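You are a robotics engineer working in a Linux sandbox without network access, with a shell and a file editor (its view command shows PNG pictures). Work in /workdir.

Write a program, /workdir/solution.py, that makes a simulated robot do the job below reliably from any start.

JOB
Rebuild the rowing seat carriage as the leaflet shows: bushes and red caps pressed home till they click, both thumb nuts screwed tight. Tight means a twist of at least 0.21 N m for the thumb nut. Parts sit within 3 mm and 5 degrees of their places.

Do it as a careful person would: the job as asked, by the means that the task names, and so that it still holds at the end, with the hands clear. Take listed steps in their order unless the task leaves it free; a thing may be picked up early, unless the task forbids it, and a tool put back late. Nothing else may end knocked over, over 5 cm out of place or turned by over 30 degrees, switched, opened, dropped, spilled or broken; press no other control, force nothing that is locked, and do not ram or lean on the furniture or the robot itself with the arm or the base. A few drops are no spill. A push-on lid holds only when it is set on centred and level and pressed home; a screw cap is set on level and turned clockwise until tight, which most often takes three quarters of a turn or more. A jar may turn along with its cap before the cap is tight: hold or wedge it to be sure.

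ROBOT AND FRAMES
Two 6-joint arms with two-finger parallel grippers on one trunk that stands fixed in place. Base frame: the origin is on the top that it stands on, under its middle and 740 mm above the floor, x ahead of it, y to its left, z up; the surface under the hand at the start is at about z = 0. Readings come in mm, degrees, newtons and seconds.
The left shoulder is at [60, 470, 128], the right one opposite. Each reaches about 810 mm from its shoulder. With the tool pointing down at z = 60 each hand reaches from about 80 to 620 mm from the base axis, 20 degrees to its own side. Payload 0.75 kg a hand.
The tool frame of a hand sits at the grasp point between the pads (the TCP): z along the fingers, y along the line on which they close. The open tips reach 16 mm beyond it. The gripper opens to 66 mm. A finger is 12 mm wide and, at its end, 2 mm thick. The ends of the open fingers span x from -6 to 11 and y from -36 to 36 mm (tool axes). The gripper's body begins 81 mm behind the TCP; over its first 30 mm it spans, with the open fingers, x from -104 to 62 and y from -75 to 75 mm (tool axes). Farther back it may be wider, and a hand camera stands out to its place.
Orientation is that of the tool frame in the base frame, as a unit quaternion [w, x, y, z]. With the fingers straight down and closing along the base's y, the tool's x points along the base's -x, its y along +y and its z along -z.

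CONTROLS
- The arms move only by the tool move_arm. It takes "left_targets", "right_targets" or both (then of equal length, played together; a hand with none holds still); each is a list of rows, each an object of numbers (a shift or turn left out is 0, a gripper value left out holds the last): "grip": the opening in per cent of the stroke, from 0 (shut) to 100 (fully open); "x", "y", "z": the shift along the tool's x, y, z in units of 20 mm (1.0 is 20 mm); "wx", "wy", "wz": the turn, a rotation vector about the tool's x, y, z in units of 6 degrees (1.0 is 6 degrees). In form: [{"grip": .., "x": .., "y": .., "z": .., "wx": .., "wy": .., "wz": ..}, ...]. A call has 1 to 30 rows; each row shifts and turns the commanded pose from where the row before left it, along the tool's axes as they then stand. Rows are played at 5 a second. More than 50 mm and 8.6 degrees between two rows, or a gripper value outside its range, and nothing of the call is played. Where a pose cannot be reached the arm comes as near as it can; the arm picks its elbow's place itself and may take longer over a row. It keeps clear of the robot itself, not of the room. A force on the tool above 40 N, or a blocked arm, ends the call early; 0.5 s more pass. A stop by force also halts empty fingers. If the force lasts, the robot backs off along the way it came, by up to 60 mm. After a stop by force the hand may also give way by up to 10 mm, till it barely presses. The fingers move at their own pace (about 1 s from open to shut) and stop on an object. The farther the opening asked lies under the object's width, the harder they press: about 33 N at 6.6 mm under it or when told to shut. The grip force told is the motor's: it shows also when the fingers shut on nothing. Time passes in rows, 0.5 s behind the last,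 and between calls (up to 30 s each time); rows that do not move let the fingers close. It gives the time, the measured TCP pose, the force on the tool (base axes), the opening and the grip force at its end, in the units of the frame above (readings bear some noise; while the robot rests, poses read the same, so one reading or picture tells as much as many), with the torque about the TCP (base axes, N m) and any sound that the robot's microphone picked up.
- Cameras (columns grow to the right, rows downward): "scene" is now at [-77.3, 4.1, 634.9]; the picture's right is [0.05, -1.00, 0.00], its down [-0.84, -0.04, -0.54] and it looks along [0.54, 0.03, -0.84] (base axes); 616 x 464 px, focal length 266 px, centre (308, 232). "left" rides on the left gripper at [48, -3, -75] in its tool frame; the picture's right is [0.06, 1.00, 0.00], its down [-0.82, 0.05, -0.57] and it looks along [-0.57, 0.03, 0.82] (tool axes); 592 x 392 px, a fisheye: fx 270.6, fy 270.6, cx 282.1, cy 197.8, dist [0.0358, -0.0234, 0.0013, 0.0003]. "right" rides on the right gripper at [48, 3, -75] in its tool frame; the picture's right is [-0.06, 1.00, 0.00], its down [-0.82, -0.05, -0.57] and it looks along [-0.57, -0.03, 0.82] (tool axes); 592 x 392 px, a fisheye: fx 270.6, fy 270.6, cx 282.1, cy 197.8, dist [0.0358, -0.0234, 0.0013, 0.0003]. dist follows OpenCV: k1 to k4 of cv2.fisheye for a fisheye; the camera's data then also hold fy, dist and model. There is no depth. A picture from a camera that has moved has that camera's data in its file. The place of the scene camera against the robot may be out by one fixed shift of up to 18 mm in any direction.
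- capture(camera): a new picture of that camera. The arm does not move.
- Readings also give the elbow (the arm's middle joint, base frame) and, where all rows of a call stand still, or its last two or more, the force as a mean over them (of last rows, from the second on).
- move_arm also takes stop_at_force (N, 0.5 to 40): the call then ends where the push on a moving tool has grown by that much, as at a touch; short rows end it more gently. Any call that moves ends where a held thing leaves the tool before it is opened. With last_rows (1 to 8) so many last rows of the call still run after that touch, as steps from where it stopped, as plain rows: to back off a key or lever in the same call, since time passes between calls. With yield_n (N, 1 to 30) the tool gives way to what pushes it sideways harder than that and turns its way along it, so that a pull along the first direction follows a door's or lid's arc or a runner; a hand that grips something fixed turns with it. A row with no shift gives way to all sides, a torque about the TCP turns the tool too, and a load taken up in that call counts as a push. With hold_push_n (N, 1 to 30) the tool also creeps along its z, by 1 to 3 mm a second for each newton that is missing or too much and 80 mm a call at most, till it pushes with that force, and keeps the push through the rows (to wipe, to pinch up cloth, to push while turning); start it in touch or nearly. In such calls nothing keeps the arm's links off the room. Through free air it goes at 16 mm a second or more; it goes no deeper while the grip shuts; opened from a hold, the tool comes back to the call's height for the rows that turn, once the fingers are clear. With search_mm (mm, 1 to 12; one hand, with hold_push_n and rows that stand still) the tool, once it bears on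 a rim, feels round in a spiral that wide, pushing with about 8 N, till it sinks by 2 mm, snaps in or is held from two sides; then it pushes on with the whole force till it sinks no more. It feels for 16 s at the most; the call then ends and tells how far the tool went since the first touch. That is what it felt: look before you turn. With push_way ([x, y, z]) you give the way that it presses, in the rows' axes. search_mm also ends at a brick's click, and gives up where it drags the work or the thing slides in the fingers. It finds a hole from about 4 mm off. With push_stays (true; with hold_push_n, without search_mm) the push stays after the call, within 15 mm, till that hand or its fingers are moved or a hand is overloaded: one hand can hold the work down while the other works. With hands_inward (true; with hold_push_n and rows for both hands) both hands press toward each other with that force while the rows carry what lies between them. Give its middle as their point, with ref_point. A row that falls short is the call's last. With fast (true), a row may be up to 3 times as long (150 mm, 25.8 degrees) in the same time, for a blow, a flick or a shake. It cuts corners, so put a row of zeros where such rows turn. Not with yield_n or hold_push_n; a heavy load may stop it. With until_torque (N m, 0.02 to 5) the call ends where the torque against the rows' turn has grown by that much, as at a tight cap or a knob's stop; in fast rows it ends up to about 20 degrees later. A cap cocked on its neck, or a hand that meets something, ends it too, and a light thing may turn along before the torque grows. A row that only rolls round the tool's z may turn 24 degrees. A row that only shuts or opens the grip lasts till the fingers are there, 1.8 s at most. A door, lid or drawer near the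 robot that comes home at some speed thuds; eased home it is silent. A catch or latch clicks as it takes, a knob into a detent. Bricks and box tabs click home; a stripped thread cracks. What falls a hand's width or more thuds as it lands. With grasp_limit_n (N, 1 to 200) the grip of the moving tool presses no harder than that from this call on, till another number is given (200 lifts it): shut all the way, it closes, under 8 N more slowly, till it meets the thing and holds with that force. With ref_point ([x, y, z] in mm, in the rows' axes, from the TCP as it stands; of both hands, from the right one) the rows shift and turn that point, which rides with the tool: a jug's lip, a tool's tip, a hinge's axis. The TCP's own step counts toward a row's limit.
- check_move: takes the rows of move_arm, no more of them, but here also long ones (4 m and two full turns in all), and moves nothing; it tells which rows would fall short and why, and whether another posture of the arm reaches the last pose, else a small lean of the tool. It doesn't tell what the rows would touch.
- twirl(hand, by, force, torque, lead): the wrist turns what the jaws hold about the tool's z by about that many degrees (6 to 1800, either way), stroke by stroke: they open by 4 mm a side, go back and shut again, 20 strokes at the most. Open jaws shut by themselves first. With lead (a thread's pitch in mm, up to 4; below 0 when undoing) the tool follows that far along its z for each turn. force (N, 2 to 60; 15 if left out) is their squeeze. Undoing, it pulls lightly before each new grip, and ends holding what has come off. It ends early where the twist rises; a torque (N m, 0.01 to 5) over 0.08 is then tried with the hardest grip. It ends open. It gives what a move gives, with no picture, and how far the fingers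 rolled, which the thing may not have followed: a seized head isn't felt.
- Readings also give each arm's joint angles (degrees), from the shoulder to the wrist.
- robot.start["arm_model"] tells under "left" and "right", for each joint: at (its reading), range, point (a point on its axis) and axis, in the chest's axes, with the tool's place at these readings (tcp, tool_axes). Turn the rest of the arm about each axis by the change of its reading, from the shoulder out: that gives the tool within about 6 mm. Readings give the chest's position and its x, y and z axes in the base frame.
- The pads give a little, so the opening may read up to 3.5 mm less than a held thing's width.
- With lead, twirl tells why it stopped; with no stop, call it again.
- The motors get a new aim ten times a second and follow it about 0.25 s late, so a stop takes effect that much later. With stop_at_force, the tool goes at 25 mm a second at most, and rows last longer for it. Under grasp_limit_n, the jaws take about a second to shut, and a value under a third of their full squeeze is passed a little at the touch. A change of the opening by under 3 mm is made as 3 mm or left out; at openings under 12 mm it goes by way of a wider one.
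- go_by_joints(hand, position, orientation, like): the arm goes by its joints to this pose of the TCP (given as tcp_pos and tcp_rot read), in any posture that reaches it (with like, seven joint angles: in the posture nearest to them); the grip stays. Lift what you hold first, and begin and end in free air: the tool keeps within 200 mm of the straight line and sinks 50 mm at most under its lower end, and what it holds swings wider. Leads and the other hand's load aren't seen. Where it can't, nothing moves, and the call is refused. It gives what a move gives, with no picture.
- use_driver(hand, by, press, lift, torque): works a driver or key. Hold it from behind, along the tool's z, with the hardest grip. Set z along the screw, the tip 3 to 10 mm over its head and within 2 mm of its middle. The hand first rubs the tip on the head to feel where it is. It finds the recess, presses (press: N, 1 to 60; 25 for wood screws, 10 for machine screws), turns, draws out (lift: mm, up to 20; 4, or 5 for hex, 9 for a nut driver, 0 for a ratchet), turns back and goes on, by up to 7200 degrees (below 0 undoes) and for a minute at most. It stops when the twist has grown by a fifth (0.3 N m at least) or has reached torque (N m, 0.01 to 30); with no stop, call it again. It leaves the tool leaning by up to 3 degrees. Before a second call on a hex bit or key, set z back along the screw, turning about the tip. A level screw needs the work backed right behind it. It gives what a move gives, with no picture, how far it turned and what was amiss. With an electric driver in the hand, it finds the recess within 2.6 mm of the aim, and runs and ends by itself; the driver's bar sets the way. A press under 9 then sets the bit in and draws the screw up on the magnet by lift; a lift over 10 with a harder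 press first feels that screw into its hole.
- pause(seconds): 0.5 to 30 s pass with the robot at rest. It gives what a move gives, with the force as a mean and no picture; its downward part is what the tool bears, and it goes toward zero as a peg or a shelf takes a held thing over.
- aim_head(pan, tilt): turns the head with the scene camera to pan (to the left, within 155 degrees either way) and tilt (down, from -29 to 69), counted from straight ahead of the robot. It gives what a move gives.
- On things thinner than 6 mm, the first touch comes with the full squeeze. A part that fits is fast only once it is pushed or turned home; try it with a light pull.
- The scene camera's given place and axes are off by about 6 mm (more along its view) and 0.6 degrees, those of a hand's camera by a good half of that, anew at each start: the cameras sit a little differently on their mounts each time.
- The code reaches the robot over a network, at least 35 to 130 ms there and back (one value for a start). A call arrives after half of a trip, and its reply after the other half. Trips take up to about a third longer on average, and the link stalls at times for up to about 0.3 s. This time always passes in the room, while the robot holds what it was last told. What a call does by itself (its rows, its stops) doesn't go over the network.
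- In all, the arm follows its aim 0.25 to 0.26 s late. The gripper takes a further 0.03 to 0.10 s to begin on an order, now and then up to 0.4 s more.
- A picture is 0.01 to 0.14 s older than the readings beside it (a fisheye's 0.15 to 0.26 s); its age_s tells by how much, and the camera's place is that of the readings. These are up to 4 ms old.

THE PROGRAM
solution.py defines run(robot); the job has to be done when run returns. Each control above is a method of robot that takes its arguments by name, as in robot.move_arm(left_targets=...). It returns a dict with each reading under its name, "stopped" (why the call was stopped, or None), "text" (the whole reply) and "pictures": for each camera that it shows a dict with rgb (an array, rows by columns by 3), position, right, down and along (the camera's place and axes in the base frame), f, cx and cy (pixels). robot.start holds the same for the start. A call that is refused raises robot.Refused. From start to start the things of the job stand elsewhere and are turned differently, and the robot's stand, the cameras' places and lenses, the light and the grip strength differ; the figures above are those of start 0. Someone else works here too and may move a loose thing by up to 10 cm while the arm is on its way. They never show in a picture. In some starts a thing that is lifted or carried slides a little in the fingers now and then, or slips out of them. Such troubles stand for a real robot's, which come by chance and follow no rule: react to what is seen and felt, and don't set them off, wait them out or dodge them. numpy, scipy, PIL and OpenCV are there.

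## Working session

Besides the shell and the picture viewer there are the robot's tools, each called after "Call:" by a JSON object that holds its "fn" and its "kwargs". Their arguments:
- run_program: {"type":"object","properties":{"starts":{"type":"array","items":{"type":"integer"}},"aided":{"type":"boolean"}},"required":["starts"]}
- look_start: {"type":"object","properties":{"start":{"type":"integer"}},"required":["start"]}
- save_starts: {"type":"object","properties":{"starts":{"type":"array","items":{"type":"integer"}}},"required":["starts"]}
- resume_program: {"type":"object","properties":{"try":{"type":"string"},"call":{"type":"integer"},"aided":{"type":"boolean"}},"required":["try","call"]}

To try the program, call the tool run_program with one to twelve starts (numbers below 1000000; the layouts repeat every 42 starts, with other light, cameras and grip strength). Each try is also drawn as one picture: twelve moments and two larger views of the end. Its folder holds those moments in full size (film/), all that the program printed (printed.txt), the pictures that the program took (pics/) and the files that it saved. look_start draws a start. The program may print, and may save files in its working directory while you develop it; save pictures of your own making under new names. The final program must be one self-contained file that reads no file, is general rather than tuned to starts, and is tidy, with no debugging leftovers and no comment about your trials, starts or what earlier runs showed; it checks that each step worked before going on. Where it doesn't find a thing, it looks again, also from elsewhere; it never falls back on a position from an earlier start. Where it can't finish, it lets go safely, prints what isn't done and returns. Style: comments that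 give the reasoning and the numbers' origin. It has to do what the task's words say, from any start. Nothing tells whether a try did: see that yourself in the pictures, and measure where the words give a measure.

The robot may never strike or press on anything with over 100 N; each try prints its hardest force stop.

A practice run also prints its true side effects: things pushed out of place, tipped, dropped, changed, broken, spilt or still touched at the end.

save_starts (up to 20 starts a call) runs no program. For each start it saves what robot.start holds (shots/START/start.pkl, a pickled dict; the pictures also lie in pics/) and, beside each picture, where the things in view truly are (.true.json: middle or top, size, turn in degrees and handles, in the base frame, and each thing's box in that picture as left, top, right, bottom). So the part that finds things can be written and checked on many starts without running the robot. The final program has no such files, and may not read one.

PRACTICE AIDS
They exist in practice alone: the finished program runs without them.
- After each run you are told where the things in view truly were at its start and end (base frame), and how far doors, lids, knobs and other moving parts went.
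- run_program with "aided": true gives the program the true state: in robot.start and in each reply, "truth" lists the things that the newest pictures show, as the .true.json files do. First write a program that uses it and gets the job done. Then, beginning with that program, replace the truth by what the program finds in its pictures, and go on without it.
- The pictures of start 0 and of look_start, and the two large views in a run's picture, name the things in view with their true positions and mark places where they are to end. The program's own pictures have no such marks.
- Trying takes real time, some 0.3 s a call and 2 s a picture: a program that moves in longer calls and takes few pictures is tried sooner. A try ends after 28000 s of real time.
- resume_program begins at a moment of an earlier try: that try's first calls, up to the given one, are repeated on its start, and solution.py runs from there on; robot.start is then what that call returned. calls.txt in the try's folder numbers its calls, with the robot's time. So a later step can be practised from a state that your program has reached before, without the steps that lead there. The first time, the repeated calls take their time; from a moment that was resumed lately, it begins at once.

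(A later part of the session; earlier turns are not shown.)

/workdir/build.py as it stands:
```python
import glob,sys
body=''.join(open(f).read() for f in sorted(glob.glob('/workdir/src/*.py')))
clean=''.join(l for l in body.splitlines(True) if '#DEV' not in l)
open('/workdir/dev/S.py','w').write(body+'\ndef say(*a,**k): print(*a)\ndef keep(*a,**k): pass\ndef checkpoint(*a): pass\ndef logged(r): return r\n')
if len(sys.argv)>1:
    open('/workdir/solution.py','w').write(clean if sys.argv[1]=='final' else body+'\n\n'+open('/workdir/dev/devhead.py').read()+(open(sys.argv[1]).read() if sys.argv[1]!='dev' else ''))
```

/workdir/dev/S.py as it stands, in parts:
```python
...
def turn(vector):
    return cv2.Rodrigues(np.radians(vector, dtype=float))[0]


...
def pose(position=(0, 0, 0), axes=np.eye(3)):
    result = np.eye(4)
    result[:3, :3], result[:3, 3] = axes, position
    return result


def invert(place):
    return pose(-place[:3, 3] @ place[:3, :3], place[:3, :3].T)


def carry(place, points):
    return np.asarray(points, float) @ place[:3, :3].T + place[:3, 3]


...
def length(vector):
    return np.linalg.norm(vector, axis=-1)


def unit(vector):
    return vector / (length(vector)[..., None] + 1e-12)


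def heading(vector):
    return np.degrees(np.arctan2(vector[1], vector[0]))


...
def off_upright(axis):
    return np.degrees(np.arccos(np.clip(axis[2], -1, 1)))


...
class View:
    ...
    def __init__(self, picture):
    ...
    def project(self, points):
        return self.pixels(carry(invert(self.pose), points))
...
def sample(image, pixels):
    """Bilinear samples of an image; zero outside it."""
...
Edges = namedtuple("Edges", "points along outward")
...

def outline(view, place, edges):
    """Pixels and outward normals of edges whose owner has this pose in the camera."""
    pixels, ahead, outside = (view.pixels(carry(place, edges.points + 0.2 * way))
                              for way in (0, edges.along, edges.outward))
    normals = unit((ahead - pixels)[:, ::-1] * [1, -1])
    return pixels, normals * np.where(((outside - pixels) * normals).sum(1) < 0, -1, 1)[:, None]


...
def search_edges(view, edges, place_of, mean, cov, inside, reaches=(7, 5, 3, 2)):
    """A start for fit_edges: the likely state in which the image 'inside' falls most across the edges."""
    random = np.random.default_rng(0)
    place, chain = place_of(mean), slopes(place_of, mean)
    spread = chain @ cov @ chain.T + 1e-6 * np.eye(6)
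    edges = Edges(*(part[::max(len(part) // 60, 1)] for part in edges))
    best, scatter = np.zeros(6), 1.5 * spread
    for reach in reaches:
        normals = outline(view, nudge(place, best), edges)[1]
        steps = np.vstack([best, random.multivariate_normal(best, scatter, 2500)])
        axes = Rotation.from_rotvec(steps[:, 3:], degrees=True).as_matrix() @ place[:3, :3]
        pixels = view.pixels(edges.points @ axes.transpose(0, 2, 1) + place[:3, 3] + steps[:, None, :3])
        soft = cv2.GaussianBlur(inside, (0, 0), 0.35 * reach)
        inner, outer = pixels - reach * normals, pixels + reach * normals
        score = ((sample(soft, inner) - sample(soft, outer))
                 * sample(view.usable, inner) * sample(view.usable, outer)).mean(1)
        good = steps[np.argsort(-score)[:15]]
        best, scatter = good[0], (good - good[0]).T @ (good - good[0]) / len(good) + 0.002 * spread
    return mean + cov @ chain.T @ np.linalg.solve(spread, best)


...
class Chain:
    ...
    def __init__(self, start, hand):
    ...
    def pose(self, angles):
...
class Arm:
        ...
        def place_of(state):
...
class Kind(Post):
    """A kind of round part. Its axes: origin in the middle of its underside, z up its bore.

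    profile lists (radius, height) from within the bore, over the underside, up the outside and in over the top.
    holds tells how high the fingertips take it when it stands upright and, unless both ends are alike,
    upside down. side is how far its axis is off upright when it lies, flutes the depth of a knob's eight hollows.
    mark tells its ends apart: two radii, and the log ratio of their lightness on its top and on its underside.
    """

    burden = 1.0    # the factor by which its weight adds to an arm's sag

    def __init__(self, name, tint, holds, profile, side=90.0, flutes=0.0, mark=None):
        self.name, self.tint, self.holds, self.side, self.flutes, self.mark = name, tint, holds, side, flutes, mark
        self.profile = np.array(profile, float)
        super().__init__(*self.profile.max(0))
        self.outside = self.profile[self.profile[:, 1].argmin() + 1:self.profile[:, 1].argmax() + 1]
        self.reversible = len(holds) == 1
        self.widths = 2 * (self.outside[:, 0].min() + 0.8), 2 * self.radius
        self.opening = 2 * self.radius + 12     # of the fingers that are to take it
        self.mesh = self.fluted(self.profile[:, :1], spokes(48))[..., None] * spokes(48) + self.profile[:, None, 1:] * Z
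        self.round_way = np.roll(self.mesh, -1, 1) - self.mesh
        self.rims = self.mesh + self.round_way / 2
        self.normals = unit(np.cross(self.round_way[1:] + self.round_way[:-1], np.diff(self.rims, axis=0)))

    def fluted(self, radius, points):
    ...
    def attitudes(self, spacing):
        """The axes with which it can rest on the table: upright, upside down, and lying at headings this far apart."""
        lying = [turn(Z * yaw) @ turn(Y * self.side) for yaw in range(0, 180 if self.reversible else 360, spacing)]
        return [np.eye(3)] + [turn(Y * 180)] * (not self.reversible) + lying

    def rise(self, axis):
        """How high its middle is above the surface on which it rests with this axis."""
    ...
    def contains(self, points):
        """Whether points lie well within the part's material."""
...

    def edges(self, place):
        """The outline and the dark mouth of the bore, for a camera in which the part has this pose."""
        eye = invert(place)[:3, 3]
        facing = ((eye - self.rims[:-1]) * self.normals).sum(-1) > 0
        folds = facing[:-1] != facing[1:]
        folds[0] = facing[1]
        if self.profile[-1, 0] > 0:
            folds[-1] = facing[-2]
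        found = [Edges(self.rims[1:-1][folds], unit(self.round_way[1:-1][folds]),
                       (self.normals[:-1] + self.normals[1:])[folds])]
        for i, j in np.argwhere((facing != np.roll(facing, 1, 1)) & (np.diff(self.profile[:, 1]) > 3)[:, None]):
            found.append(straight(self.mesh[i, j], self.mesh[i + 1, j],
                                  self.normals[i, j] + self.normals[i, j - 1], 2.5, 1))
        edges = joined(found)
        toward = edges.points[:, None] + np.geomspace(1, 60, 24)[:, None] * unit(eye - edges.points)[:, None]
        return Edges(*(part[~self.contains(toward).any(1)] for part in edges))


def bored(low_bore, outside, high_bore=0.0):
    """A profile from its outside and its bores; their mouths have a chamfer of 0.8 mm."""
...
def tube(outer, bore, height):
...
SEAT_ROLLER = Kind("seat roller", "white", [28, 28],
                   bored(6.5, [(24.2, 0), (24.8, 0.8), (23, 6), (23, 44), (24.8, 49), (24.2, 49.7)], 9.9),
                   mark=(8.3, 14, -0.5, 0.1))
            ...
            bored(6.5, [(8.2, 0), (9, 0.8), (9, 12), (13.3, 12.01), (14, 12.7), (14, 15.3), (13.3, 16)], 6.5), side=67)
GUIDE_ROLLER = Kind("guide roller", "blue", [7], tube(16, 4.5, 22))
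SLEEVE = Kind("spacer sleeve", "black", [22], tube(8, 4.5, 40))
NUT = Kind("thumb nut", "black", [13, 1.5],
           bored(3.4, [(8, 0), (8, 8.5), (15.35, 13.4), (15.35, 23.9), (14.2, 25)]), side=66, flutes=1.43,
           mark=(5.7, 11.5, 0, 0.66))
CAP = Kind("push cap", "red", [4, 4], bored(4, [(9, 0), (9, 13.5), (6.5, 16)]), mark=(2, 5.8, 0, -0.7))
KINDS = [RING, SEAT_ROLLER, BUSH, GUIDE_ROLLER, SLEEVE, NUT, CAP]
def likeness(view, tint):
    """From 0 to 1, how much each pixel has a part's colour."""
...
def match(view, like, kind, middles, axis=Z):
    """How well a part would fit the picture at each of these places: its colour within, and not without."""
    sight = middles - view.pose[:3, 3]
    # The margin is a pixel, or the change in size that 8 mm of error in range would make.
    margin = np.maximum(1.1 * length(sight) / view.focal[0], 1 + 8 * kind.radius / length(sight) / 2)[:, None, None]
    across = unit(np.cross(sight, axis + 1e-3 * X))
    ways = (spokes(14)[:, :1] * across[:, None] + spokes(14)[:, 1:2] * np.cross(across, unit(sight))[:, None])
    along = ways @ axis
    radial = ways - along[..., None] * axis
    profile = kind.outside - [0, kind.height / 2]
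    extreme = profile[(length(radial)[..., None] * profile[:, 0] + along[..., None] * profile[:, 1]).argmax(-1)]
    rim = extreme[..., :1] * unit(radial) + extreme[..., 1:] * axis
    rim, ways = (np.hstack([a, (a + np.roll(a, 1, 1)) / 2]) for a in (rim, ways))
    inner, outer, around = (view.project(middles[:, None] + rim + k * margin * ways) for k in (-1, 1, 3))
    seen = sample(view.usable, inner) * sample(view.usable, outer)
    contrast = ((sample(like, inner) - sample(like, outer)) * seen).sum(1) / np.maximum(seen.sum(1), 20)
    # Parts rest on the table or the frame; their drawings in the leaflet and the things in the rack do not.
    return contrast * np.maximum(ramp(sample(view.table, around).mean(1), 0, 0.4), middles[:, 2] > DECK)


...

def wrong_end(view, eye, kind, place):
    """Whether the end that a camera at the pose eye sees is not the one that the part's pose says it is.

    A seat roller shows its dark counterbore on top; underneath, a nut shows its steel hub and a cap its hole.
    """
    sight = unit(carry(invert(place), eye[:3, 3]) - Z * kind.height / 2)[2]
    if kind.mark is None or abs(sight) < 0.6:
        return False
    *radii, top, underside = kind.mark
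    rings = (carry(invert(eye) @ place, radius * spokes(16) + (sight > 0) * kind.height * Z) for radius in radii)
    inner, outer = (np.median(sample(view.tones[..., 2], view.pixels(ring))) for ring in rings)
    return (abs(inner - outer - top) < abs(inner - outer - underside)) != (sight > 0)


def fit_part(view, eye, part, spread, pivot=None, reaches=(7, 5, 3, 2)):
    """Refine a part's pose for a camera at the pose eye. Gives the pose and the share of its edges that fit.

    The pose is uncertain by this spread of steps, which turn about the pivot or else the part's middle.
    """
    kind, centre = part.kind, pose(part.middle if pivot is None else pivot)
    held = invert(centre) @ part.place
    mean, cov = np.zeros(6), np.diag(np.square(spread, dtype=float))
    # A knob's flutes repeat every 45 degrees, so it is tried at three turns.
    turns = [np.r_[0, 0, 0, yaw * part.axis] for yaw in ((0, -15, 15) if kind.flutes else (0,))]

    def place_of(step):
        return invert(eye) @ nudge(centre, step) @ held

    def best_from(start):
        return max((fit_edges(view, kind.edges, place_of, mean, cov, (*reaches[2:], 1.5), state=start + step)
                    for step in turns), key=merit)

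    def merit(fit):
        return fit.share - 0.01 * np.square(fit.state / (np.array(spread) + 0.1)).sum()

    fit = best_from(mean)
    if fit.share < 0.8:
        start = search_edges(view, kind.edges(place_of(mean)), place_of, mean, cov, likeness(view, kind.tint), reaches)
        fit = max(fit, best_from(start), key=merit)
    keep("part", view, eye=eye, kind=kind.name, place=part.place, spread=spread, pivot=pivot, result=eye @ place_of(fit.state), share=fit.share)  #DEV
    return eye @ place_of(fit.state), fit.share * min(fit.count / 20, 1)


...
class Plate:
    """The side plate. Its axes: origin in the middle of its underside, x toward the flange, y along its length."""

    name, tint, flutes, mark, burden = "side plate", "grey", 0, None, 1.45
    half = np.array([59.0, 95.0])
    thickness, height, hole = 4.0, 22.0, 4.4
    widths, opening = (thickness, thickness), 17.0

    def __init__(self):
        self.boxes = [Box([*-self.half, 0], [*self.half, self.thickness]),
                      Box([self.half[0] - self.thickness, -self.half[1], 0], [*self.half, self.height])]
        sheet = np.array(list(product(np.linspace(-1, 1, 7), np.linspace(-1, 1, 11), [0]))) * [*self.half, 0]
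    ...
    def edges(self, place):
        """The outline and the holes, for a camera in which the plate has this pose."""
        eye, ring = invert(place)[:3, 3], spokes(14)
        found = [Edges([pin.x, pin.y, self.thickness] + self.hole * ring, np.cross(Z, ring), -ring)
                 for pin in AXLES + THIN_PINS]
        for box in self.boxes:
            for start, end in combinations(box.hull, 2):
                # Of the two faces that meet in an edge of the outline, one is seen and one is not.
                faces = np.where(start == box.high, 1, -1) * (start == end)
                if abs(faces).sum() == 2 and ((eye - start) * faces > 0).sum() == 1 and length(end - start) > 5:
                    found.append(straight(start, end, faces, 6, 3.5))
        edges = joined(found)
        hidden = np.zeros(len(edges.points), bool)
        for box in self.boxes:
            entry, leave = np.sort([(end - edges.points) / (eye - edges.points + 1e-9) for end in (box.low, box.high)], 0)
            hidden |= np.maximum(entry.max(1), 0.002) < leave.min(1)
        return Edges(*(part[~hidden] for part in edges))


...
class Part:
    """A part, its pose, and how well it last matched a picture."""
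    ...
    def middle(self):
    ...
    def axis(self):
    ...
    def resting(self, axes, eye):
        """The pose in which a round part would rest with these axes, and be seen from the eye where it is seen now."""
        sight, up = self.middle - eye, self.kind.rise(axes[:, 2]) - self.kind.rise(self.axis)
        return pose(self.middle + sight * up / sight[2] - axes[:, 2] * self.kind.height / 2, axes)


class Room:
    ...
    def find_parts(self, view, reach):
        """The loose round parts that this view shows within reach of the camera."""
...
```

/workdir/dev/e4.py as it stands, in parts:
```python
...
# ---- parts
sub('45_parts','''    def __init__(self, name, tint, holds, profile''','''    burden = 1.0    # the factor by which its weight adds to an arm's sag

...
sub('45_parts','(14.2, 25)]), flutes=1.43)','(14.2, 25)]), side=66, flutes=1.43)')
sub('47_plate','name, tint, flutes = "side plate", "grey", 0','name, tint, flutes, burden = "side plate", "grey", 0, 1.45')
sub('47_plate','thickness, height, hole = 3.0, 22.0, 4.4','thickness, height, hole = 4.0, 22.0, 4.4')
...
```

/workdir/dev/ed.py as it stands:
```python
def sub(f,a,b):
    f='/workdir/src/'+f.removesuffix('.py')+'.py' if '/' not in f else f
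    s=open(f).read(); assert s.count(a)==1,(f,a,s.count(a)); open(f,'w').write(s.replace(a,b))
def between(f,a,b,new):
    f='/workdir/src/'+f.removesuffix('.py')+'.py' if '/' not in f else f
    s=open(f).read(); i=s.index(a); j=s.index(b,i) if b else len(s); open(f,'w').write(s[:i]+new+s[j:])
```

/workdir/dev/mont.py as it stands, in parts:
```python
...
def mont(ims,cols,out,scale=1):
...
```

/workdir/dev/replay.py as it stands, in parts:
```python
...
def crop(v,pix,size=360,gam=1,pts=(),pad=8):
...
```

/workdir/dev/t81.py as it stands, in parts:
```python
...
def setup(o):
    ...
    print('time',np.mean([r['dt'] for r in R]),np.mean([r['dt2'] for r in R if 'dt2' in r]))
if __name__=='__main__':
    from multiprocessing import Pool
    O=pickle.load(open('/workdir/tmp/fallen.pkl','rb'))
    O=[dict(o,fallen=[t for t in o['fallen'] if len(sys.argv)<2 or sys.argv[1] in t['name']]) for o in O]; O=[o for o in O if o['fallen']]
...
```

View /workdir/tmp/a.png

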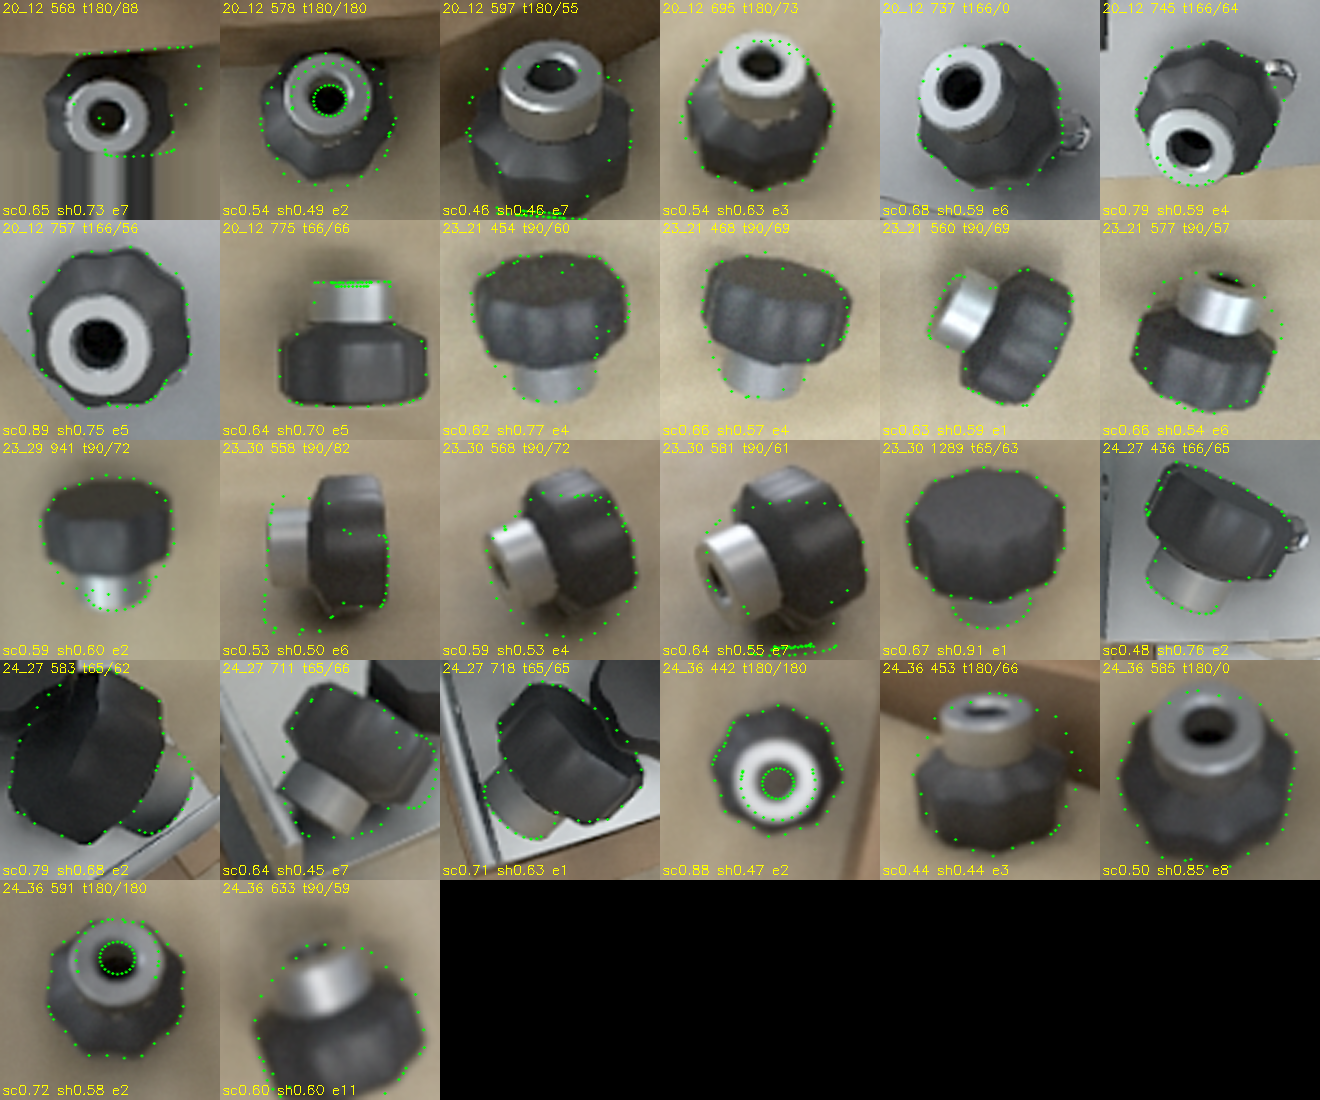

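```bash
cd /workdir/dev; cat > e.py <<'E'
from ed import *
# --- sizes
sub('45_parts','''bored(6.5, [(24.2, 0), (24.8, 0.8), (23, 6), (23, 44), (24.8, 49), (24.2, 49.7)], 9.9),''','''bored(6.5, [(24, 0), (24.6, 0.8), (22.8, 6), (22.8, 44), (24.6, 49), (24, 49.7)], 9.9),''')
sub('45_parts','tube(16, 4.5, 22)','tube(15.7, 4.5, 22)')
sub('45_parts','''           bored(3.4, [(8, 0), (8, 8.5), (15.35, 13.4), (15.35, 23.9), (14.2, 25)]), side=66, flutes=1.43,
           mark=(5.7, 11.5, 0, 0.66))''','''           bored(3.7, [(7.3, 0), (8, 0.7), (8, 8.5), (15.55, 13.4), (15.55, 23.9), (14.4, 25)]),
           side=66, flutes=1.43, hub=8.5)''')
sub('45_parts','[(9, 0), (9, 13.5), (6.5, 16)]','[(8.87, 0), (8.87, 13.5), (6.4, 16)]')
sub('45_parts','''    upside down. side is how far its axis is off upright when it lies, flutes the depth of a knob's eight hollows.
''','''    upside down. side is how far its axis is off upright when it lies, flutes the depth of a knob's eight hollows,
    and hub the height up to which it is bare steel instead of having its tint.
''')
sub('45_parts','''    def __init__(self, name, tint, holds, profile, side=90.0, flutes=0.0, mark=None):
        self.name, self.tint, self.holds, self.side, self.flutes, self.mark = name, tint, holds, side, flutes, mark
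''','''    def __init__(self, name, tint, holds, profile, side=90.0, flutes=0.0, hub=0.0, mark=None):
        self.name, self.tint, self.holds, self.side = name, tint, holds, side
        self.flutes, self.hub, self.mark = flutes, hub, mark
''')
sub('45_parts','''        self.normals = unit(np.cross(self.round_way[1:] + self.round_way[:-1], np.diff(self.rims, axis=0)))
''','''        self.facets = np.cross(self.round_way[1:] + self.round_way[:-1], np.diff(self.rims, axis=0))
        self.normals = unit(self.facets)
''')
sub('45_parts','''        lying = [turn(Z * yaw) @ turn(Y * self.side) for yaw in range(0, 180 if self.reversible else 360, spacing)]
''','''        # A knob can also stay level on two of its ribs.
        lying = [turn(Z * yaw) @ turn(Y * side) for side in [90] * (self.flutes > 0) + [self.side]
                 for yaw in range(0, 180 if self.reversible else 360, spacing)]
''')
sub('45_parts','''    def edges(self, place):
        """The outline and the dark''','''    def hides(self, points, eye):
        """Whether the part is between these points and the eye."""
        toward = points[..., None, :] + np.geomspace(1, 60, 24)[:, None] * unit(eye - points)[..., None, :]
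        return self.contains(toward).any(-1)

    def edges(self, place):
        """The outline and the dark''')
sub('45_parts','''        toward = edges.points[:, None] + np.geomspace(1, 60, 24)[:, None] * unit(eye - edges.points)[:, None]
        return Edges(*(part[~self.contains(toward).any(1)] for part in edges))
''','''        return only(edges, ~self.hides(edges.points, eye))
''')
sub('20_view','''def outline(view, place, edges):''','''def only(edges, which):
    return Edges(*(part[which] for part in edges))


def outline(view, place, edges):''')
sub('20_view','''    edges = Edges(*(part[::max(len(part) // 60, 1)] for part in edges))
''','''    edges = only(edges, np.s_[::max(len(edges.points) // 60, 1)])
''')
sub('47_plate','Edges(*(part[~hidden] for part in edges))','only(edges, ~hidden)')
sub('47_plate','''name, tint, flutes, mark, burden = "side plate", "grey", 0, None, 1.45''','''name, tint, flutes, hub, mark, burden = "side plate", "grey", 0, 0, None, 1.45''')
sub('45_parts','''    profile = kind.outside - [0, kind.height / 2]
''','''    profile = kind.outside[kind.outside[:, 1] >= kind.hub] - [0, kind.height / 2]
''')
sub('45_parts','''        start = search_edges(view, kind.edges(place_of(mean)), place_of, mean, cov, likeness(view, kind.tint), reaches)
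''','''        edges = kind.edges(place_of(mean))
        start = search_edges(view, only(edges, edges.points[:, 2] >= kind.hub), place_of, mean, cov,
                             likeness(view, kind.tint), reaches)
''')
sub('45_parts','''def wrong_end(''','''def miscoloured(view, eye, kind, place):
    """The share of a part's visible surface that has its tint where its steel hub should be, or lacks it elsewhere."""
    viewpoint = carry(invert(place), eye[:3, 3])
    points = np.linspace(kind.rims[:-1], kind.rims[1:], 7)[1::2]
    pixels = view.pixels(carry(invert(eye) @ place, points))
    areas = np.maximum((unit(viewpoint - points) * kind.facets).sum(-1), 0) * ~kind.hides(points, viewpoint)
    areas *= sample(view.usable, pixels)
    return (areas * abs(sample(likeness(view, kind.tint), pixels) - (points[..., 2] > kind.hub))).sum() / (areas.sum() + 1)


def wrong_end(''')
sub('50_room','''        sight, up = self.middle - eye, self.kind.rise(axes[:, 2]) - self.kind.rise(self.axis)
        return pose(self.middle + sight * up / sight[2] - axes[:, 2] * self.kind.height / 2, axes)''','''        kind = self.kind
        seen = self.middle + self.axis * kind.hub / 2
        up = kind.rise(axes[:, 2]) - kind.rise(self.axis) + (axes[2, 2] - self.axis[2]) * kind.hub / 2
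        return pose(seen + (seen - eye) * up / (seen - eye)[2] - axes[:, 2] * (kind.height + kind.hub) / 2, axes)''')
E
python3 e.py; cd ..; python3 build.py; cd dev; cat > t83.py <<'E'
# all starts' fits for fallen nuts: share and miscolour of the right and the wrong attitudes
from t81 import *
def one(o):
    v,room,_=setup(o); seen=room.find_parts(v,320); out=[]
    for t in o['fallen']:
        if length(t['middle']-v.pose[:3,3])>230 or t['middle'][2]>125: continue
        near=[p for p in seen if p.kind is NUT and length(p.middle[:2]-t['middle'][:2])<22]
        if not near: continue
        p=max(near,key=lambda p:p.score); F=[]
        for place in [p.place]+[p.resting(a,v.pose[:3,3]) for a in NUT.attitudes(30)]:
            st=Part(NUT,place); m0=miscoloured(v,v.pose,NUT,place)
            pl,sh=fit_part(v,v.pose,st,[4,4,2,6,6,12] if st.lies else [4,4,2,.3,.3,10]); q=Part(NUT,pl)
            F.append((m0,sh,miscoloured(v,v.pose,NUT,pl),off_upright(q.axis),heading(q.axis),length(q.middle-t['middle']),pl))
        out.append(dict(run=o['run'],n=o['n'],tilt=t['tilt'],true=t['middle'],score=p.score,F=F))
    return out
if __name__=='__main__':
    from multiprocessing import Pool
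    O=[dict(o,fallen=[t for t in o['fallen'] if 'nut' in t['name']]) for o in pickle.load(open('/workdir/tmp/fallen.pkl','rb')) if o['cam']!='scene']
    with Pool(2) as P: R=sum(P.map(one,[o for o in O if o['fallen']],2),[])
    pickle.dump(R,open('/workdir/tmp/nutfits.pkl','wb'))
    for r in R:
        F=sorted(r['F'],key=lambda f:f[2]*2-f[1]); rank=sorted(f[0] for f in r['F']).index(F[0][0])
        print(r['run'],r['n'],r['tilt'],'sc %.2f'%r['score'],'rank',rank,*['| sh%.2f m%.2f t%.0f h%.0f e%.0f'%f[1:6] for f in F[:4]])
E
time python3 t83.py
```

```text
020_start12 568 180 sc 0.62 rank 0 | sh0.57 m0.23 t180 h-103 e1 | sh0.82 m0.37 t0 h137 e2 | sh0.82 m0.37 t0 h137 e2 | sh0.67 m0.32 t89 h90 e4
020_start12 570 180 sc 0.70 rank 0 | sh0.65 m0.22 t180 h134 e3 | sh0.65 m0.22 t180 h134 e3 | sh0.80 m0.40 t0 h163 e4 | sh0.64 m0.33 t95 h90 e3
020_start12 572 180 sc 0.61 rank 14 | sh0.94 m0.35 t0 h133 e3 | sh0.52 m0.18 t180 h-98 e1 | sh0.59 m0.33 t85 h8 e2 | sh0.47 m0.31 t70 h2 e3
020_start12 578 180 sc 0.55 rank 0 | sh0.69 m0.23 t180 h-106 e1 | sh0.51 m0.34 t0 h-33 e3 | sh0.51 m0.34 t0 h-33 e3 | sh0.47 m0.35 t93 h-38 e6
020_start12 580 180 sc 0.51 rank 0 | sh0.61 m0.25 t180 h-73 e2 | sh0.34 m0.42 t84 h-100 e3 | sh0.58 m0.54 t70 h-134 e3 | sh0.45 m0.48 t88 h-119 e3
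020_start12 595 180 sc 0.50 rank 0 | sh0.66 m0.24 t180 h-173 e4 | sh0.70 m0.42 t64 h-98 e4 | sh0.63 m0.43 t57 h-60 e7 | sh0.66 m0.45 t63 h-111 e5
020_start12 597 180 sc 0.66 rank 0 | sh0.68 m0.24 t180 h-167 e1 | sh0.68 m0.24 t180 h-167 e1 | sh0.46 m0.42 t85 h-111 e1 | sh0.41 m0.41 t84 h-108 e1
020_start12 601 180 sc 0.66 rank 0 | sh0.51 m0.27 t180 h8 e1 | sh0.57 m0.36 t74 h90 e6 | sh0.44 m0.34 t0 h-92 e1 | sh0.43 m0.35 t99 h23 e4
020_start12 649 180 sc 0.56 rank 0 | sh0.63 m0.23 t180 h-85 e2 | sh0.56 m0.44 t89 h-143 e5 | sh0.56 m0.44 t89 h-143 e5 | sh0.45 m0.45 t79 h-94 e4
020_start12 695 180 sc 0.57 rank 0 | sh0.70 m0.17 t180 h-77 e3 | sh0.68 m0.25 t90 h-60 e3 | sh0.65 m0.24 t81 h-75 e2 | sh0.68 m0.27 t75 h-75 e3
020_start12 697 180 sc 0.80 rank 0 | sh0.65 m0.23 t180 h-163 e2 | sh0.65 m0.23 t180 h-163 e2 | sh0.89 m0.42 t0 h-121 e9 | sh0.46 m0.37 t87 h-125 e3
020_start12 735 166 sc 0.68 rank 5 | sh0.70 m0.16 t0 h112 e7 | sh0.54 m0.16 t55 h-24 e6 | sh0.42 m0.16 t54 h83 e4 | sh0.49 m0.21 t94 h89 e7
020_start12 737 166 sc 0.64 rank 1 | sh0.66 m0.16 t63 h-32 e5 | sh0.66 m0.16 t63 h-32 e5 | sh0.61 m0.19 t88 h89 e13 | sh0.52 m0.17 t68 h-31 e4
020_start12 739 166 sc 0.78 rank 23 | sh0.73 m0.38 t0 h-113 e8 | sh0.47 m0.30 t64 h-60 e3 | sh0.61 m0.39 t52 h-86 e5 | sh0.41 m0.32 t68 h-14 e5
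020_start12 743 166 sc 0.69 rank 0 | sh0.71 m0.15 t72 h70 e3 | sh0.68 m0.17 t68 h69 e5 | sh0.68 m0.17 t68 h69 e5 | sh0.63 m0.16 t74 h70 e2
020_start12 745 166 sc 0.79 rank 1 | sh0.57 m0.17 t70 h64 e3 | sh0.61 m0.22 t59 h90 e5 | sh0.62 m0.22 t55 h117 e6 | sh0.57 m0.20 t62 h29 e4
020_start12 747 166 sc 0.55 rank 1 | sh0.61 m0.12 t65 h101 e1 | sh0.56 m0.10 t65 h82 e3 | sh0.60 m0.12 t64 h156 e6 | sh0.56 m0.13 t63 h113 e2
020_start12 755 166 sc 0.64 rank 0 | sh0.64 m0.12 t63 h110 e2 | sh0.63 m0.12 t64 h96 e1 | sh0.59 m0.14 t62 h155 e6 | sh0.65 m0.18 t88 h85 e2
020_start12 757 166 sc 0.90 rank 8 | sh0.80 m0.31 t0 h-121 e7 | sh0.79 m0.45 t57 h168 e5 | sh0.68 m0.40 t54 h129 e5 | sh0.49 m0.31 t86 h92 e2
020_start12 771 66 sc 0.92 rank 0 | sh0.86 m0.10 t64 h26 e3 | sh0.86 m0.10 t64 h26 e3 | sh0.85 m0.10 t64 h26 e3 | sh0.83 m0.10 t64 h27 e3
020_start12 773 66 sc 0.96 rank 7 | sh0.78 m0.07 t67 h27 e5 | sh0.76 m0.07 t66 h27 e5 | sh0.76 m0.08 t62 h27 e5 | sh0.74 m0.07 t67 h27 e5
020_start12 775 66 sc 0.92 rank 1 | sh0.71 m0.05 t66 h26 e5 | sh0.71 m0.05 t66 h26 e5 | sh0.70 m0.04 t66 h27 e5 | sh0.70 m0.05 t67 h26 e5
023_start20 805 65 sc 0.91 rank 4 | sh0.90 m0.03 t60 h85 e3 | sh0.91 m0.05 t67 h90 e2 | sh0.91 m0.06 t67 h90 e3 | sh0.84 m0.04 t64 h96 e3
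023_start20 807 65 sc 0.92 rank 2 | sh0.86 m0.05 t67 h90 e3 | sh0.84 m0.05 t66 h88 e3 | sh0.84 m0.05 t69 h90 e3 | sh0.75 m0.05 t63 h89 e3
023_start21 454 90 sc 0.83 rank 13 | sh0.93 m0.05 t89 h152 e1 | sh0.90 m0.05 t89 h150 e1 | sh0.89 m0.05 t90 h152 e1 | sh0.87 m0.04 t88 h149 e1
023_start21 456 90 sc 0.87 rank 0 | sh0.71 m0.04 t94 h150 e2 | sh0.71 m0.04 t94 h150 e2 | sh0.71 m0.04 t92 h146 e1 | sh0.73 m0.07 t75 h165 e2
023_start21 466 90 sc 0.77 rank 8 | sh0.70 m0.04 t90 h150 e2 | sh0.68 m0.03 t86 h153 e3 | sh0.65 m0.04 t90 h151 e2 | sh0.65 m0.04 t90 h151 e2
023_start21 468 90 sc 0.94 rank 0 | sh0.86 m0.04 t89 h150 e1 | sh0.86 m0.04 t89 h150 e1 | sh0.84 m0.04 t89 h151 e1 | sh0.83 m0.04 t88 h150 e1
023_start21 553 90 sc 0.88 rank 5 | sh0.92 m0.04 t87 h149 e3 | sh0.92 m0.04 t87 h149 e2 | sh0.93 m0.04 t89 h149 e2 | sh0.91 m0.04 t89 h149 e2
023_start21 558 90 sc 0.84 rank 16 | sh0.84 m0.02 t89 h150 e3 | sh0.84 m0.02 t89 h150 e3 | sh0.84 m0.02 t89 h150 e3 | sh0.79 m0.02 t88 h150 e3
023_start21 560 90 sc 0.84 rank 6 | sh0.56 m0.04 t98 h-30 e11 | sh0.58 m0.06 t80 h152 e3 | sh0.65 m0.10 t60 h160 e2 | sh0.66 m0.10 t60 h161 e2
023_start21 564 90 sc 0.81 rank 3 | sh0.73 m0.11 t60 h162 e2 | sh0.70 m0.10 t86 h149 e3 | sh0.70 m0.10 t86 h149 e3 | sh0.68 m0.11 t61 h161 e2
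023_start21 573 90 sc 0.94 rank 11 | sh0.90 m0.05 t88 h149 e3 | sh0.90 m0.05 t88 h149 e3 | sh0.90 m0.05 t89 h150 e3 | sh0.90 m0.06 t89 h150 e3
023_start21 577 90 sc 0.80 rank 0 | sh0.78 m0.05 t92 h151 e2 | sh0.78 m0.05 t92 h151 e2 | sh0.66 m0.08 t82 h148 e0 | sh0.66 m0.09 t80 h149 e1
023_start29 926 180 sc 0.66 rank 0 | sh0.68 m0.13 t180 h-15 e2 | sh0.68 m0.13 t180 h-15 e2 | sh0.70 m0.30 t62 h137 e3 | sh0.66 m0.30 t63 h118 e1
023_start29 928 180 sc 0.72 rank 0 | sh0.60 m0.16 t180 h70 e1 | sh0.60 m0.16 t180 h70 e1 | sh0.87 m0.41 t0 h130 e8 | sh0.51 m0.29 t65 h139 e2
023_start29 941 90 sc 0.86 rank 17 | sh0.91 m0.06 t89 h92 e1 | sh0.90 m0.06 t88 h92 e1 | sh0.84 m0.06 t88 h91 e1 | sh0.84 m0.06 t89 h91 e1
023_start29 943 90 sc 0.91 rank 8 | sh0.90 m0.06 t88 h91 e1 | sh0.90 m0.06 t89 h91 e1 | sh0.87 m0.06 t89 h92 e1 | sh0.85 m0.06 t90 h91 e1
023_start30 556 90 sc 0.72 rank 7 | sh0.92 m0.05 t87 h93 e2 | sh0.92 m0.05 t88 h92 e2 | sh0.91 m0.05 t87 h93 e2 | sh0.91 m0.05 t89 h93 e2
023_start30 558 90 sc 0.65 rank 13 | sh0.60 m0.06 t98 h94 e3 | sh0.53 m0.07 t93 h92 e4 | sh0.40 m0.05 t85 h-98 e10 | sh0.46 m0.10 t79 h75 e6
023_start30 560 90 sc 0.91 rank 5 | sh0.79 m0.08 t89 h89 e2 | sh0.79 m0.08 t89 h89 e2 | sh0.79 m0.08 t89 h89 e2 | sh0.67 m0.10 t77 h94 e2
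023_start30 562 90 sc 0.67 rank 0 | sh0.59 m0.11 t93 h84 e3 | sh0.44 m0.13 t95 h66 e4 | sh0.49 m0.18 t67 h57 e3 | sh0.30 m0.11 t77 h-126 e11
023_start30 568 90 sc 0.60 rank 4 | sh0.58 m0.18 t68 h60 e4 | sh0.44 m0.16 t87 h86 e4 | sh0.44 m0.20 t63 h47 e3 | sh0.51 m0.26 t69 h22 e2
023_start30 570 90 sc 0.51 rank 6 | sh0.71 m0.11 t92 h89 e2 | sh0.65 m0.15 t81 h91 e2 | sh0.63 m0.15 t82 h90 e2 | sh0.58 m0.15 t82 h90 e2
023_start30 579 90 sc 0.53 rank 9 | sh0.62 m0.08 t88 h89 e3 | sh0.62 m0.09 t86 h86 e2 | sh0.60 m0.08 t88 h89 e3 | sh0.62 m0.13 t61 h94 e2
023_start30 581 90 sc 0.65 rank 0 | sh0.41 m0.15 t110 h81 e5 | sh0.46 m0.18 t82 h88 e3 | sh0.46 m0.18 t82 h88 e3 | sh0.45 m0.20 t88 h33 e3
023_start30 613 90 sc 0.58 rank 6 | sh0.56 m0.21 t79 h97 e2 | sh0.44 m0.17 t92 h64 e4 | sh0.45 m0.22 t84 h83 e5 | sh0.48 m0.23 t59 h44 e3
023_start30 615 90 sc 0.64 rank 0 | sh0.69 m0.12 t93 h90 e2 | sh0.59 m0.12 t87 h82 e2 | sh0.59 m0.15 t55 h77 e3 | sh0.53 m0.13 t84 h86 e4
023_start30 1289 65 sc 0.79 rank 0 | sh0.94 m0.06 t65 h150 e1 | sh0.94 m0.06 t65 h150 e1 | sh0.93 m0.06 t65 h151 e1 | sh0.93 m0.07 t65 h149 e2
023_start30 1291 65 sc 0.91 rank 2 | sh0.94 m0.04 t59 h155 e2 | sh0.89 m0.04 t61 h153 e1 | sh0.84 m0.04 t61 h150 e2 | sh0.85 m0.05 t66 h148 e1
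024_start27 433 66 sc 0.91 rank 3 | sh0.87 m0.06 t64 h-122 e2 | sh0.84 m0.07 t64 h-123 e2 | sh0.84 m0.07 t64 h-123 e2 | sh0.79 m0.07 t64 h-123 e2
024_start27 436 66 sc 0.68 rank 10 | sh0.78 m0.05 t65 h-124 e2 | sh0.78 m0.05 t67 h-124 e4 | sh0.77 m0.05 t67 h-124 e4 | sh0.66 m0.09 t83 h-119 e4
024_start27 438 66 sc 0.46 rank 1 | sh0.15 m0.13 t89 h176 e24 | sh0.14 m0.13 t90 h154 e24 | sh0.25 m0.20 t0 h-144 e18 | sh0.25 m0.21 t63 h146 e23
024_start27 499 65 sc 0.65 rank 3 | sh0.72 m0.09 t64 h-143 e2 | sh0.46 m0.06 t62 h-136 e2 | sh0.44 m0.10 t0 h-88 e3 | sh0.31 m0.04 t67 h-127 e2
024_start27 583 65 sc 0.79 rank 3 | sh0.76 m0.10 t64 h-147 e1 | sh0.66 m0.10 t64 h-149 e2 | sh0.59 m0.10 t65 h-145 e2 | sh0.42 m0.01 t0 h-44 e8
024_start27 668 65 sc 0.77 rank 5 | sh0.71 m0.09 t65 h-147 e1 | sh0.66 m0.09 t65 h-146 e1 | sh0.42 m0.03 t54 h-72 e8 | sh0.50 m0.11 t69 h-152 e1
024_start27 707 65 sc 0.77 rank 5 | sh0.78 m0.09 t65 h-154 e1 | sh0.76 m0.09 t64 h-153 e1 | sh0.39 m0.01 t0 h-168 e8 | sh0.57 m0.12 t75 h-154 e2
024_start27 711 65 sc 0.74 rank 10 | sh0.69 m0.06 t65 h-150 e3 | sh0.74 m0.10 t65 h-151 e2 | sh0.60 m0.11 t71 h-152 e2 | sh0.64 m0.15 t65 h-159 e3
024_start27 714 65 sc 0.82 rank 0 | sh0.59 m0.01 t0 h-65 e5 | sh0.45 m0.05 t55 h141 e5 | sh0.38 m0.05 t61 h-152 e2 | sh0.33 m0.05 t58 h-120 e5
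024_start27 716 65 sc 0.56 rank 1 | sh0.48 m0.02 t69 h-173 e3 | sh0.49 m0.03 t56 h160 e3 | sh0.44 m0.01 t67 h-142 e2 | sh0.49 m0.04 t74 h-171 e3
024_start27 718 65 sc 0.95 rank 0 | sh0.79 m0.06 t64 h-152 e2 | sh0.79 m0.06 t64 h-152 e2 | sh0.70 m0.07 t65 h-156 e1 | sh0.58 m0.06 t64 h-154 e2
024_start27 720 65 sc 0.58 rank 7 | sh0.43 m0.03 t69 h-116 e5 | sh0.42 m0.04 t56 h-140 e3 | sh0.41 m0.03 t65 h170 e2 | sh0.39 m0.05 t66 h-141 e4
024_start36 440 180 sc 0.49 rank 0 | sh0.58 m0.13 t180 h-0 e4 | sh0.62 m0.28 t73 h-178 e4 | sh0.54 m0.27 t81 h-177 e3 | sh0.54 m0.27 t81 h-177 e3
024_start36 442 180 sc 0.80 rank 0 | sh0.56 m0.28 t180 h87 e3 | sh0.56 m0.28 t180 h87 e3 | sh1.00 m0.54 t0 h64 e6 | sh0.56 m0.54 t47 h39 e3
024_start36 447 180 sc 0.79 rank 0 | sh0.67 m0.19 t180 h-73 e2 | sh0.67 m0.19 t180 h-73 e2 | sh0.98 m0.44 t0 h-95 e5 | sh0.51 m0.40 t63 h-69 e3
024_start36 449 180 sc 0.57 rank 9 | sh0.55 m0.19 t180 h-110 e3 | sh0.46 m0.31 t73 h-158 e5 | sh0.46 m0.31 t76 h-174 e4 | sh0.57 m0.38 t62 h-169 e6
024_start36 453 180 sc 0.55 rank 0 | sh0.62 m0.09 t180 h118 e5 | sh0.36 m0.28 t105 h-103 e5 | sh0.33 m0.31 t97 h-147 e6 | sh0.36 m0.32 t97 h-124 e5
024_start36 580 180 sc 0.83 rank 0 | sh0.64 m0.21 t180 h-133 e2 | sh0.64 m0.21 t180 h-133 e2 | sh0.88 m0.40 t0 h-73 e7 | sh0.50 m0.39 t61 h-93 e4
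024_start36 582 180 sc 0.74 rank 0 | sh0.56 m0.15 t180 h-170 e3 | sh0.56 m0.15 t180 h-170 e3 | sh0.55 m0.28 t61 h-178 e5 | sh0.80 m0.41 t0 h-88 e8
024_start36 585 180 sc 0.57 rank 0 | sh0.52 m0.15 t180 h-92 e2 | sh0.83 m0.40 t0 h124 e9 | sh0.46 m0.24 t72 h94 e5 | sh0.44 m0.24 t84 h140 e2
024_start36 587 180 sc 0.72 rank 0 | sh0.54 m0.18 t180 h-173 e2 | sh0.54 m0.18 t180 h-173 e2 | sh0.75 m0.44 t0 h-133 e9 | sh0.51 m0.32 t59 h-120 e5
024_start36 589 180 sc 0.56 rank 16 | sh0.57 m0.19 t180 h-136 e2 | sh0.58 m0.38 t58 h-118 e4 | sh0.70 m0.47 t0 h-162 e5 | sh0.44 m0.35 t90 h-95 e3
024_start36 591 180 sc 0.70 rank 0 | sh0.63 m0.22 t180 h37 e2 | sh0.63 m0.22 t180 h37 e2 | sh0.80 m0.43 t0 h-96 e9 | sh0.45 m0.32 t64 h-93 e5
024_start36 604 90 sc 0.89 rank 7 | sh0.89 m0.05 t87 h62 e3 | sh0.89 m0.05 t87 h62 e3 | sh0.90 m0.06 t89 h62 e3 | sh0.89 m0.06 t89 h61 e3
024_start36 606 90 sc 0.80 rank 16 | sh0.47 m0.05 t80 h57 e3 | sh0.48 m0.07 t92 h57 e4 | sh0.47 m0.07 t92 h58 e4 | sh0.45 m0.08 t70 h36 e3
024_start36 633 90 sc 0.72 rank 3 | sh0.64 m0.06 t93 h60 e3 | sh0.63 m0.06 t93 h60 e3 | sh0.63 m0.06 t93 h60 e3 | sh0.54 m0.15 t44 h77 e7
real	1m59.640s
user	3m44.742s
sys	0m11.196s
```

```bash
cd /workdir/dev; cat > t84.py <<'E'
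from t81 import *
from mont import mont
O={(o['run'],o['n']):o for o in pickle.load(open('/workdir/tmp/fallen.pkl','rb'))}; R=pickle.load(open('/workdir/tmp/nutfits.pkl','rb')); ims=[]
for r in [r for r in R if r['tilt']==180][::3]:
    v,room,_=setup(O[r['run'],r['n']]); place=[f for f in r['F'] if f[3]>170][-1][-1]
    place,sh=fit_part(v,v.pose,Part(NUT,place),[4,4,2,.3,.3,10]); print(r['n'],round(sh,2),round(miscoloured(v,v.pose,NUT,place),2))
    pts=v.project(carry(place,NUT.edges(invert(v.pose)@place).points))
    ims.append(crop(v,pts,330,.7,pts,4)); v.rgb=np.dstack([255*likeness(v,'black')]*3); ims.append(crop(v,pts,330,1,pts,4))
mont(ims,4,'/workdir/tmp/a.png',1)
E
python3 t84.py
```

```text
568 0.62 0.23
578 0.71 0.23
597 0.68 0.24
695 0.7 0.17
928 0.6 0.16
447 0.65 0.2
580 0.64 0.21
587 0.53 0.18
```

View /workdir/tmp/a.png

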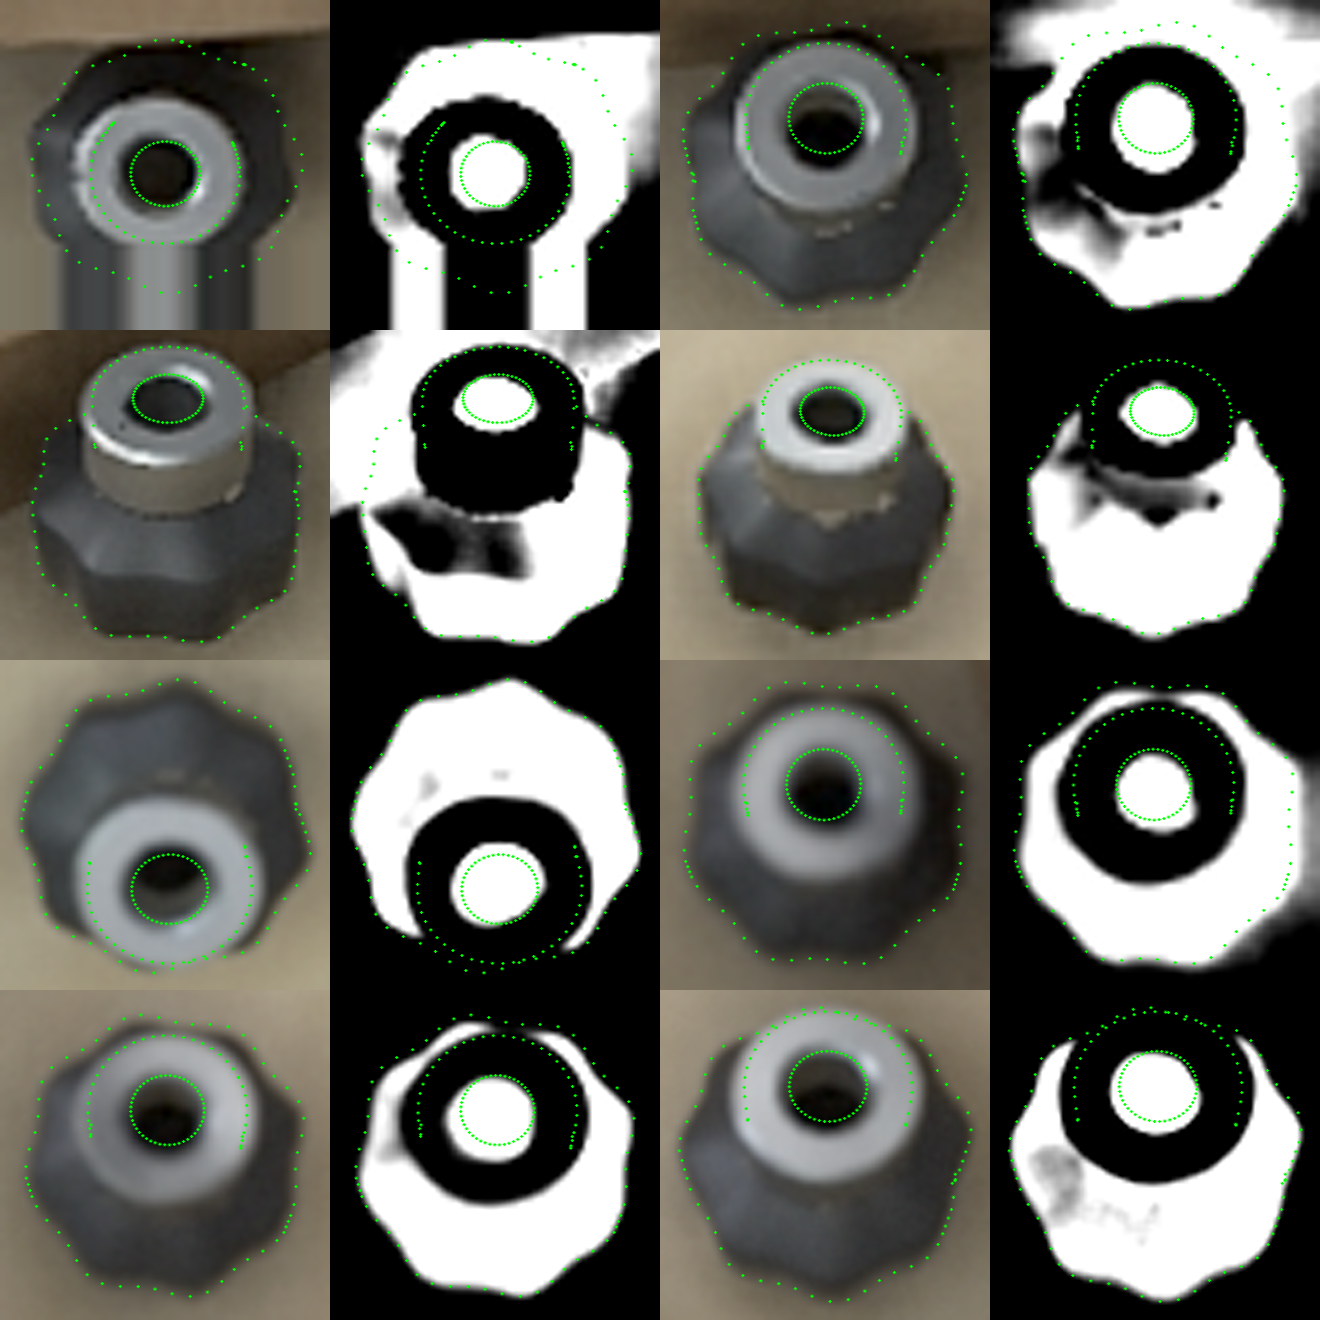

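```bash
cd /workdir/dev; cat > t85.py <<'E'
from t81 import *
O={(o['run'],o['n']):o for o in pickle.load(open('/workdir/tmp/fallen.pkl','rb'))}; R=pickle.load(open('/workdir/tmp/nutfits.pkl','rb')); C=[]
for r in R:
    f=min(r['F'],key=lambda f:3*f[2]-f[1])
    if abs(f[3]-r['tilt'])<6 and (f[1]>.8 or r['tilt']==180): C.append((setup(O[r['run'],r['n']])[0],f[-1],r['tilt']==180))
C=C[::2]; print(len(C))
def ev(p):
    hub,bore,h,top=p
    k=Kind("n","black",[13,1.5],bored(bore,[(hub-.8,0),(hub,.8),(hub,h),(15.55,top),(15.55,23.9),(14.4,25)]),side=66,flutes=1.43,hub=h); E=[]
    for v,pl,down in C:
        pl,sh=fit_part(v,v.pose,Part(k,pl),[2,2,2,.3,.3,5] if down else [2,2,2,2,2,2]); E.append((sh,miscoloured(v,v.pose,k,pl),down))
    E=np.array(E); return p,E[E[:,2]>0,:2].mean(0),E[E[:,2]==0,:2].mean(0)
from multiprocessing import Pool
with Pool(2) as P:
    for x in P.imap(ev,eval(sys.argv[1])): print(*x)
E
python3 t85.py "[(a,b,8.5,13.4) for a in(8.6,9,9.3) for b in(4,4.3)]+[(9,4.2,h,t) for h in(7.5,8.5,9.5) for t in(13,14,15)]"
```

```text
20
(8.6, 4, 8.5, 13.4) [0.74 0.16] [0.94 0.05]
(8.6, 4.3, 8.5, 13.4) [0.81 0.16] [0.94 0.05]
(9, 4, 8.5, 13.4) [0.81 0.15] [0.96 0.05]
(9, 4.3, 8.5, 13.4) [0.88 0.14] [0.96 0.05]
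(9.3, 4, 8.5, 13.4) [0.82 0.15] [0.95 0.05]
(9.3, 4.3, 8.5, 13.4) [0.86 0.14] [0.95 0.05]
(9, 4.2, 7.5, 13) [0.87 0.15] [0.94 0.06]
(9, 4.2, 7.5, 14) [0.86 0.14] [0.92 0.06]
(9, 4.2, 7.5, 15) [0.83 0.14] [0.88 0.06]
(9, 4.2, 8.5, 13) [0.86 0.14] [0.97 0.05]
(9, 4.2, 8.5, 14) [0.85 0.14] [0.94 0.05]
(9, 4.2, 8.5, 15) [0.83 0.14] [0.89 0.05]
(9, 4.2, 9.5, 13) [0.86 0.15] [0.97 0.05]
(9, 4.2, 9.5, 14) [0.85 0.15] [0.94 0.05]
(9, 4.2, 9.5, 15) [0.83 0.14] [0.9  0.06]
```

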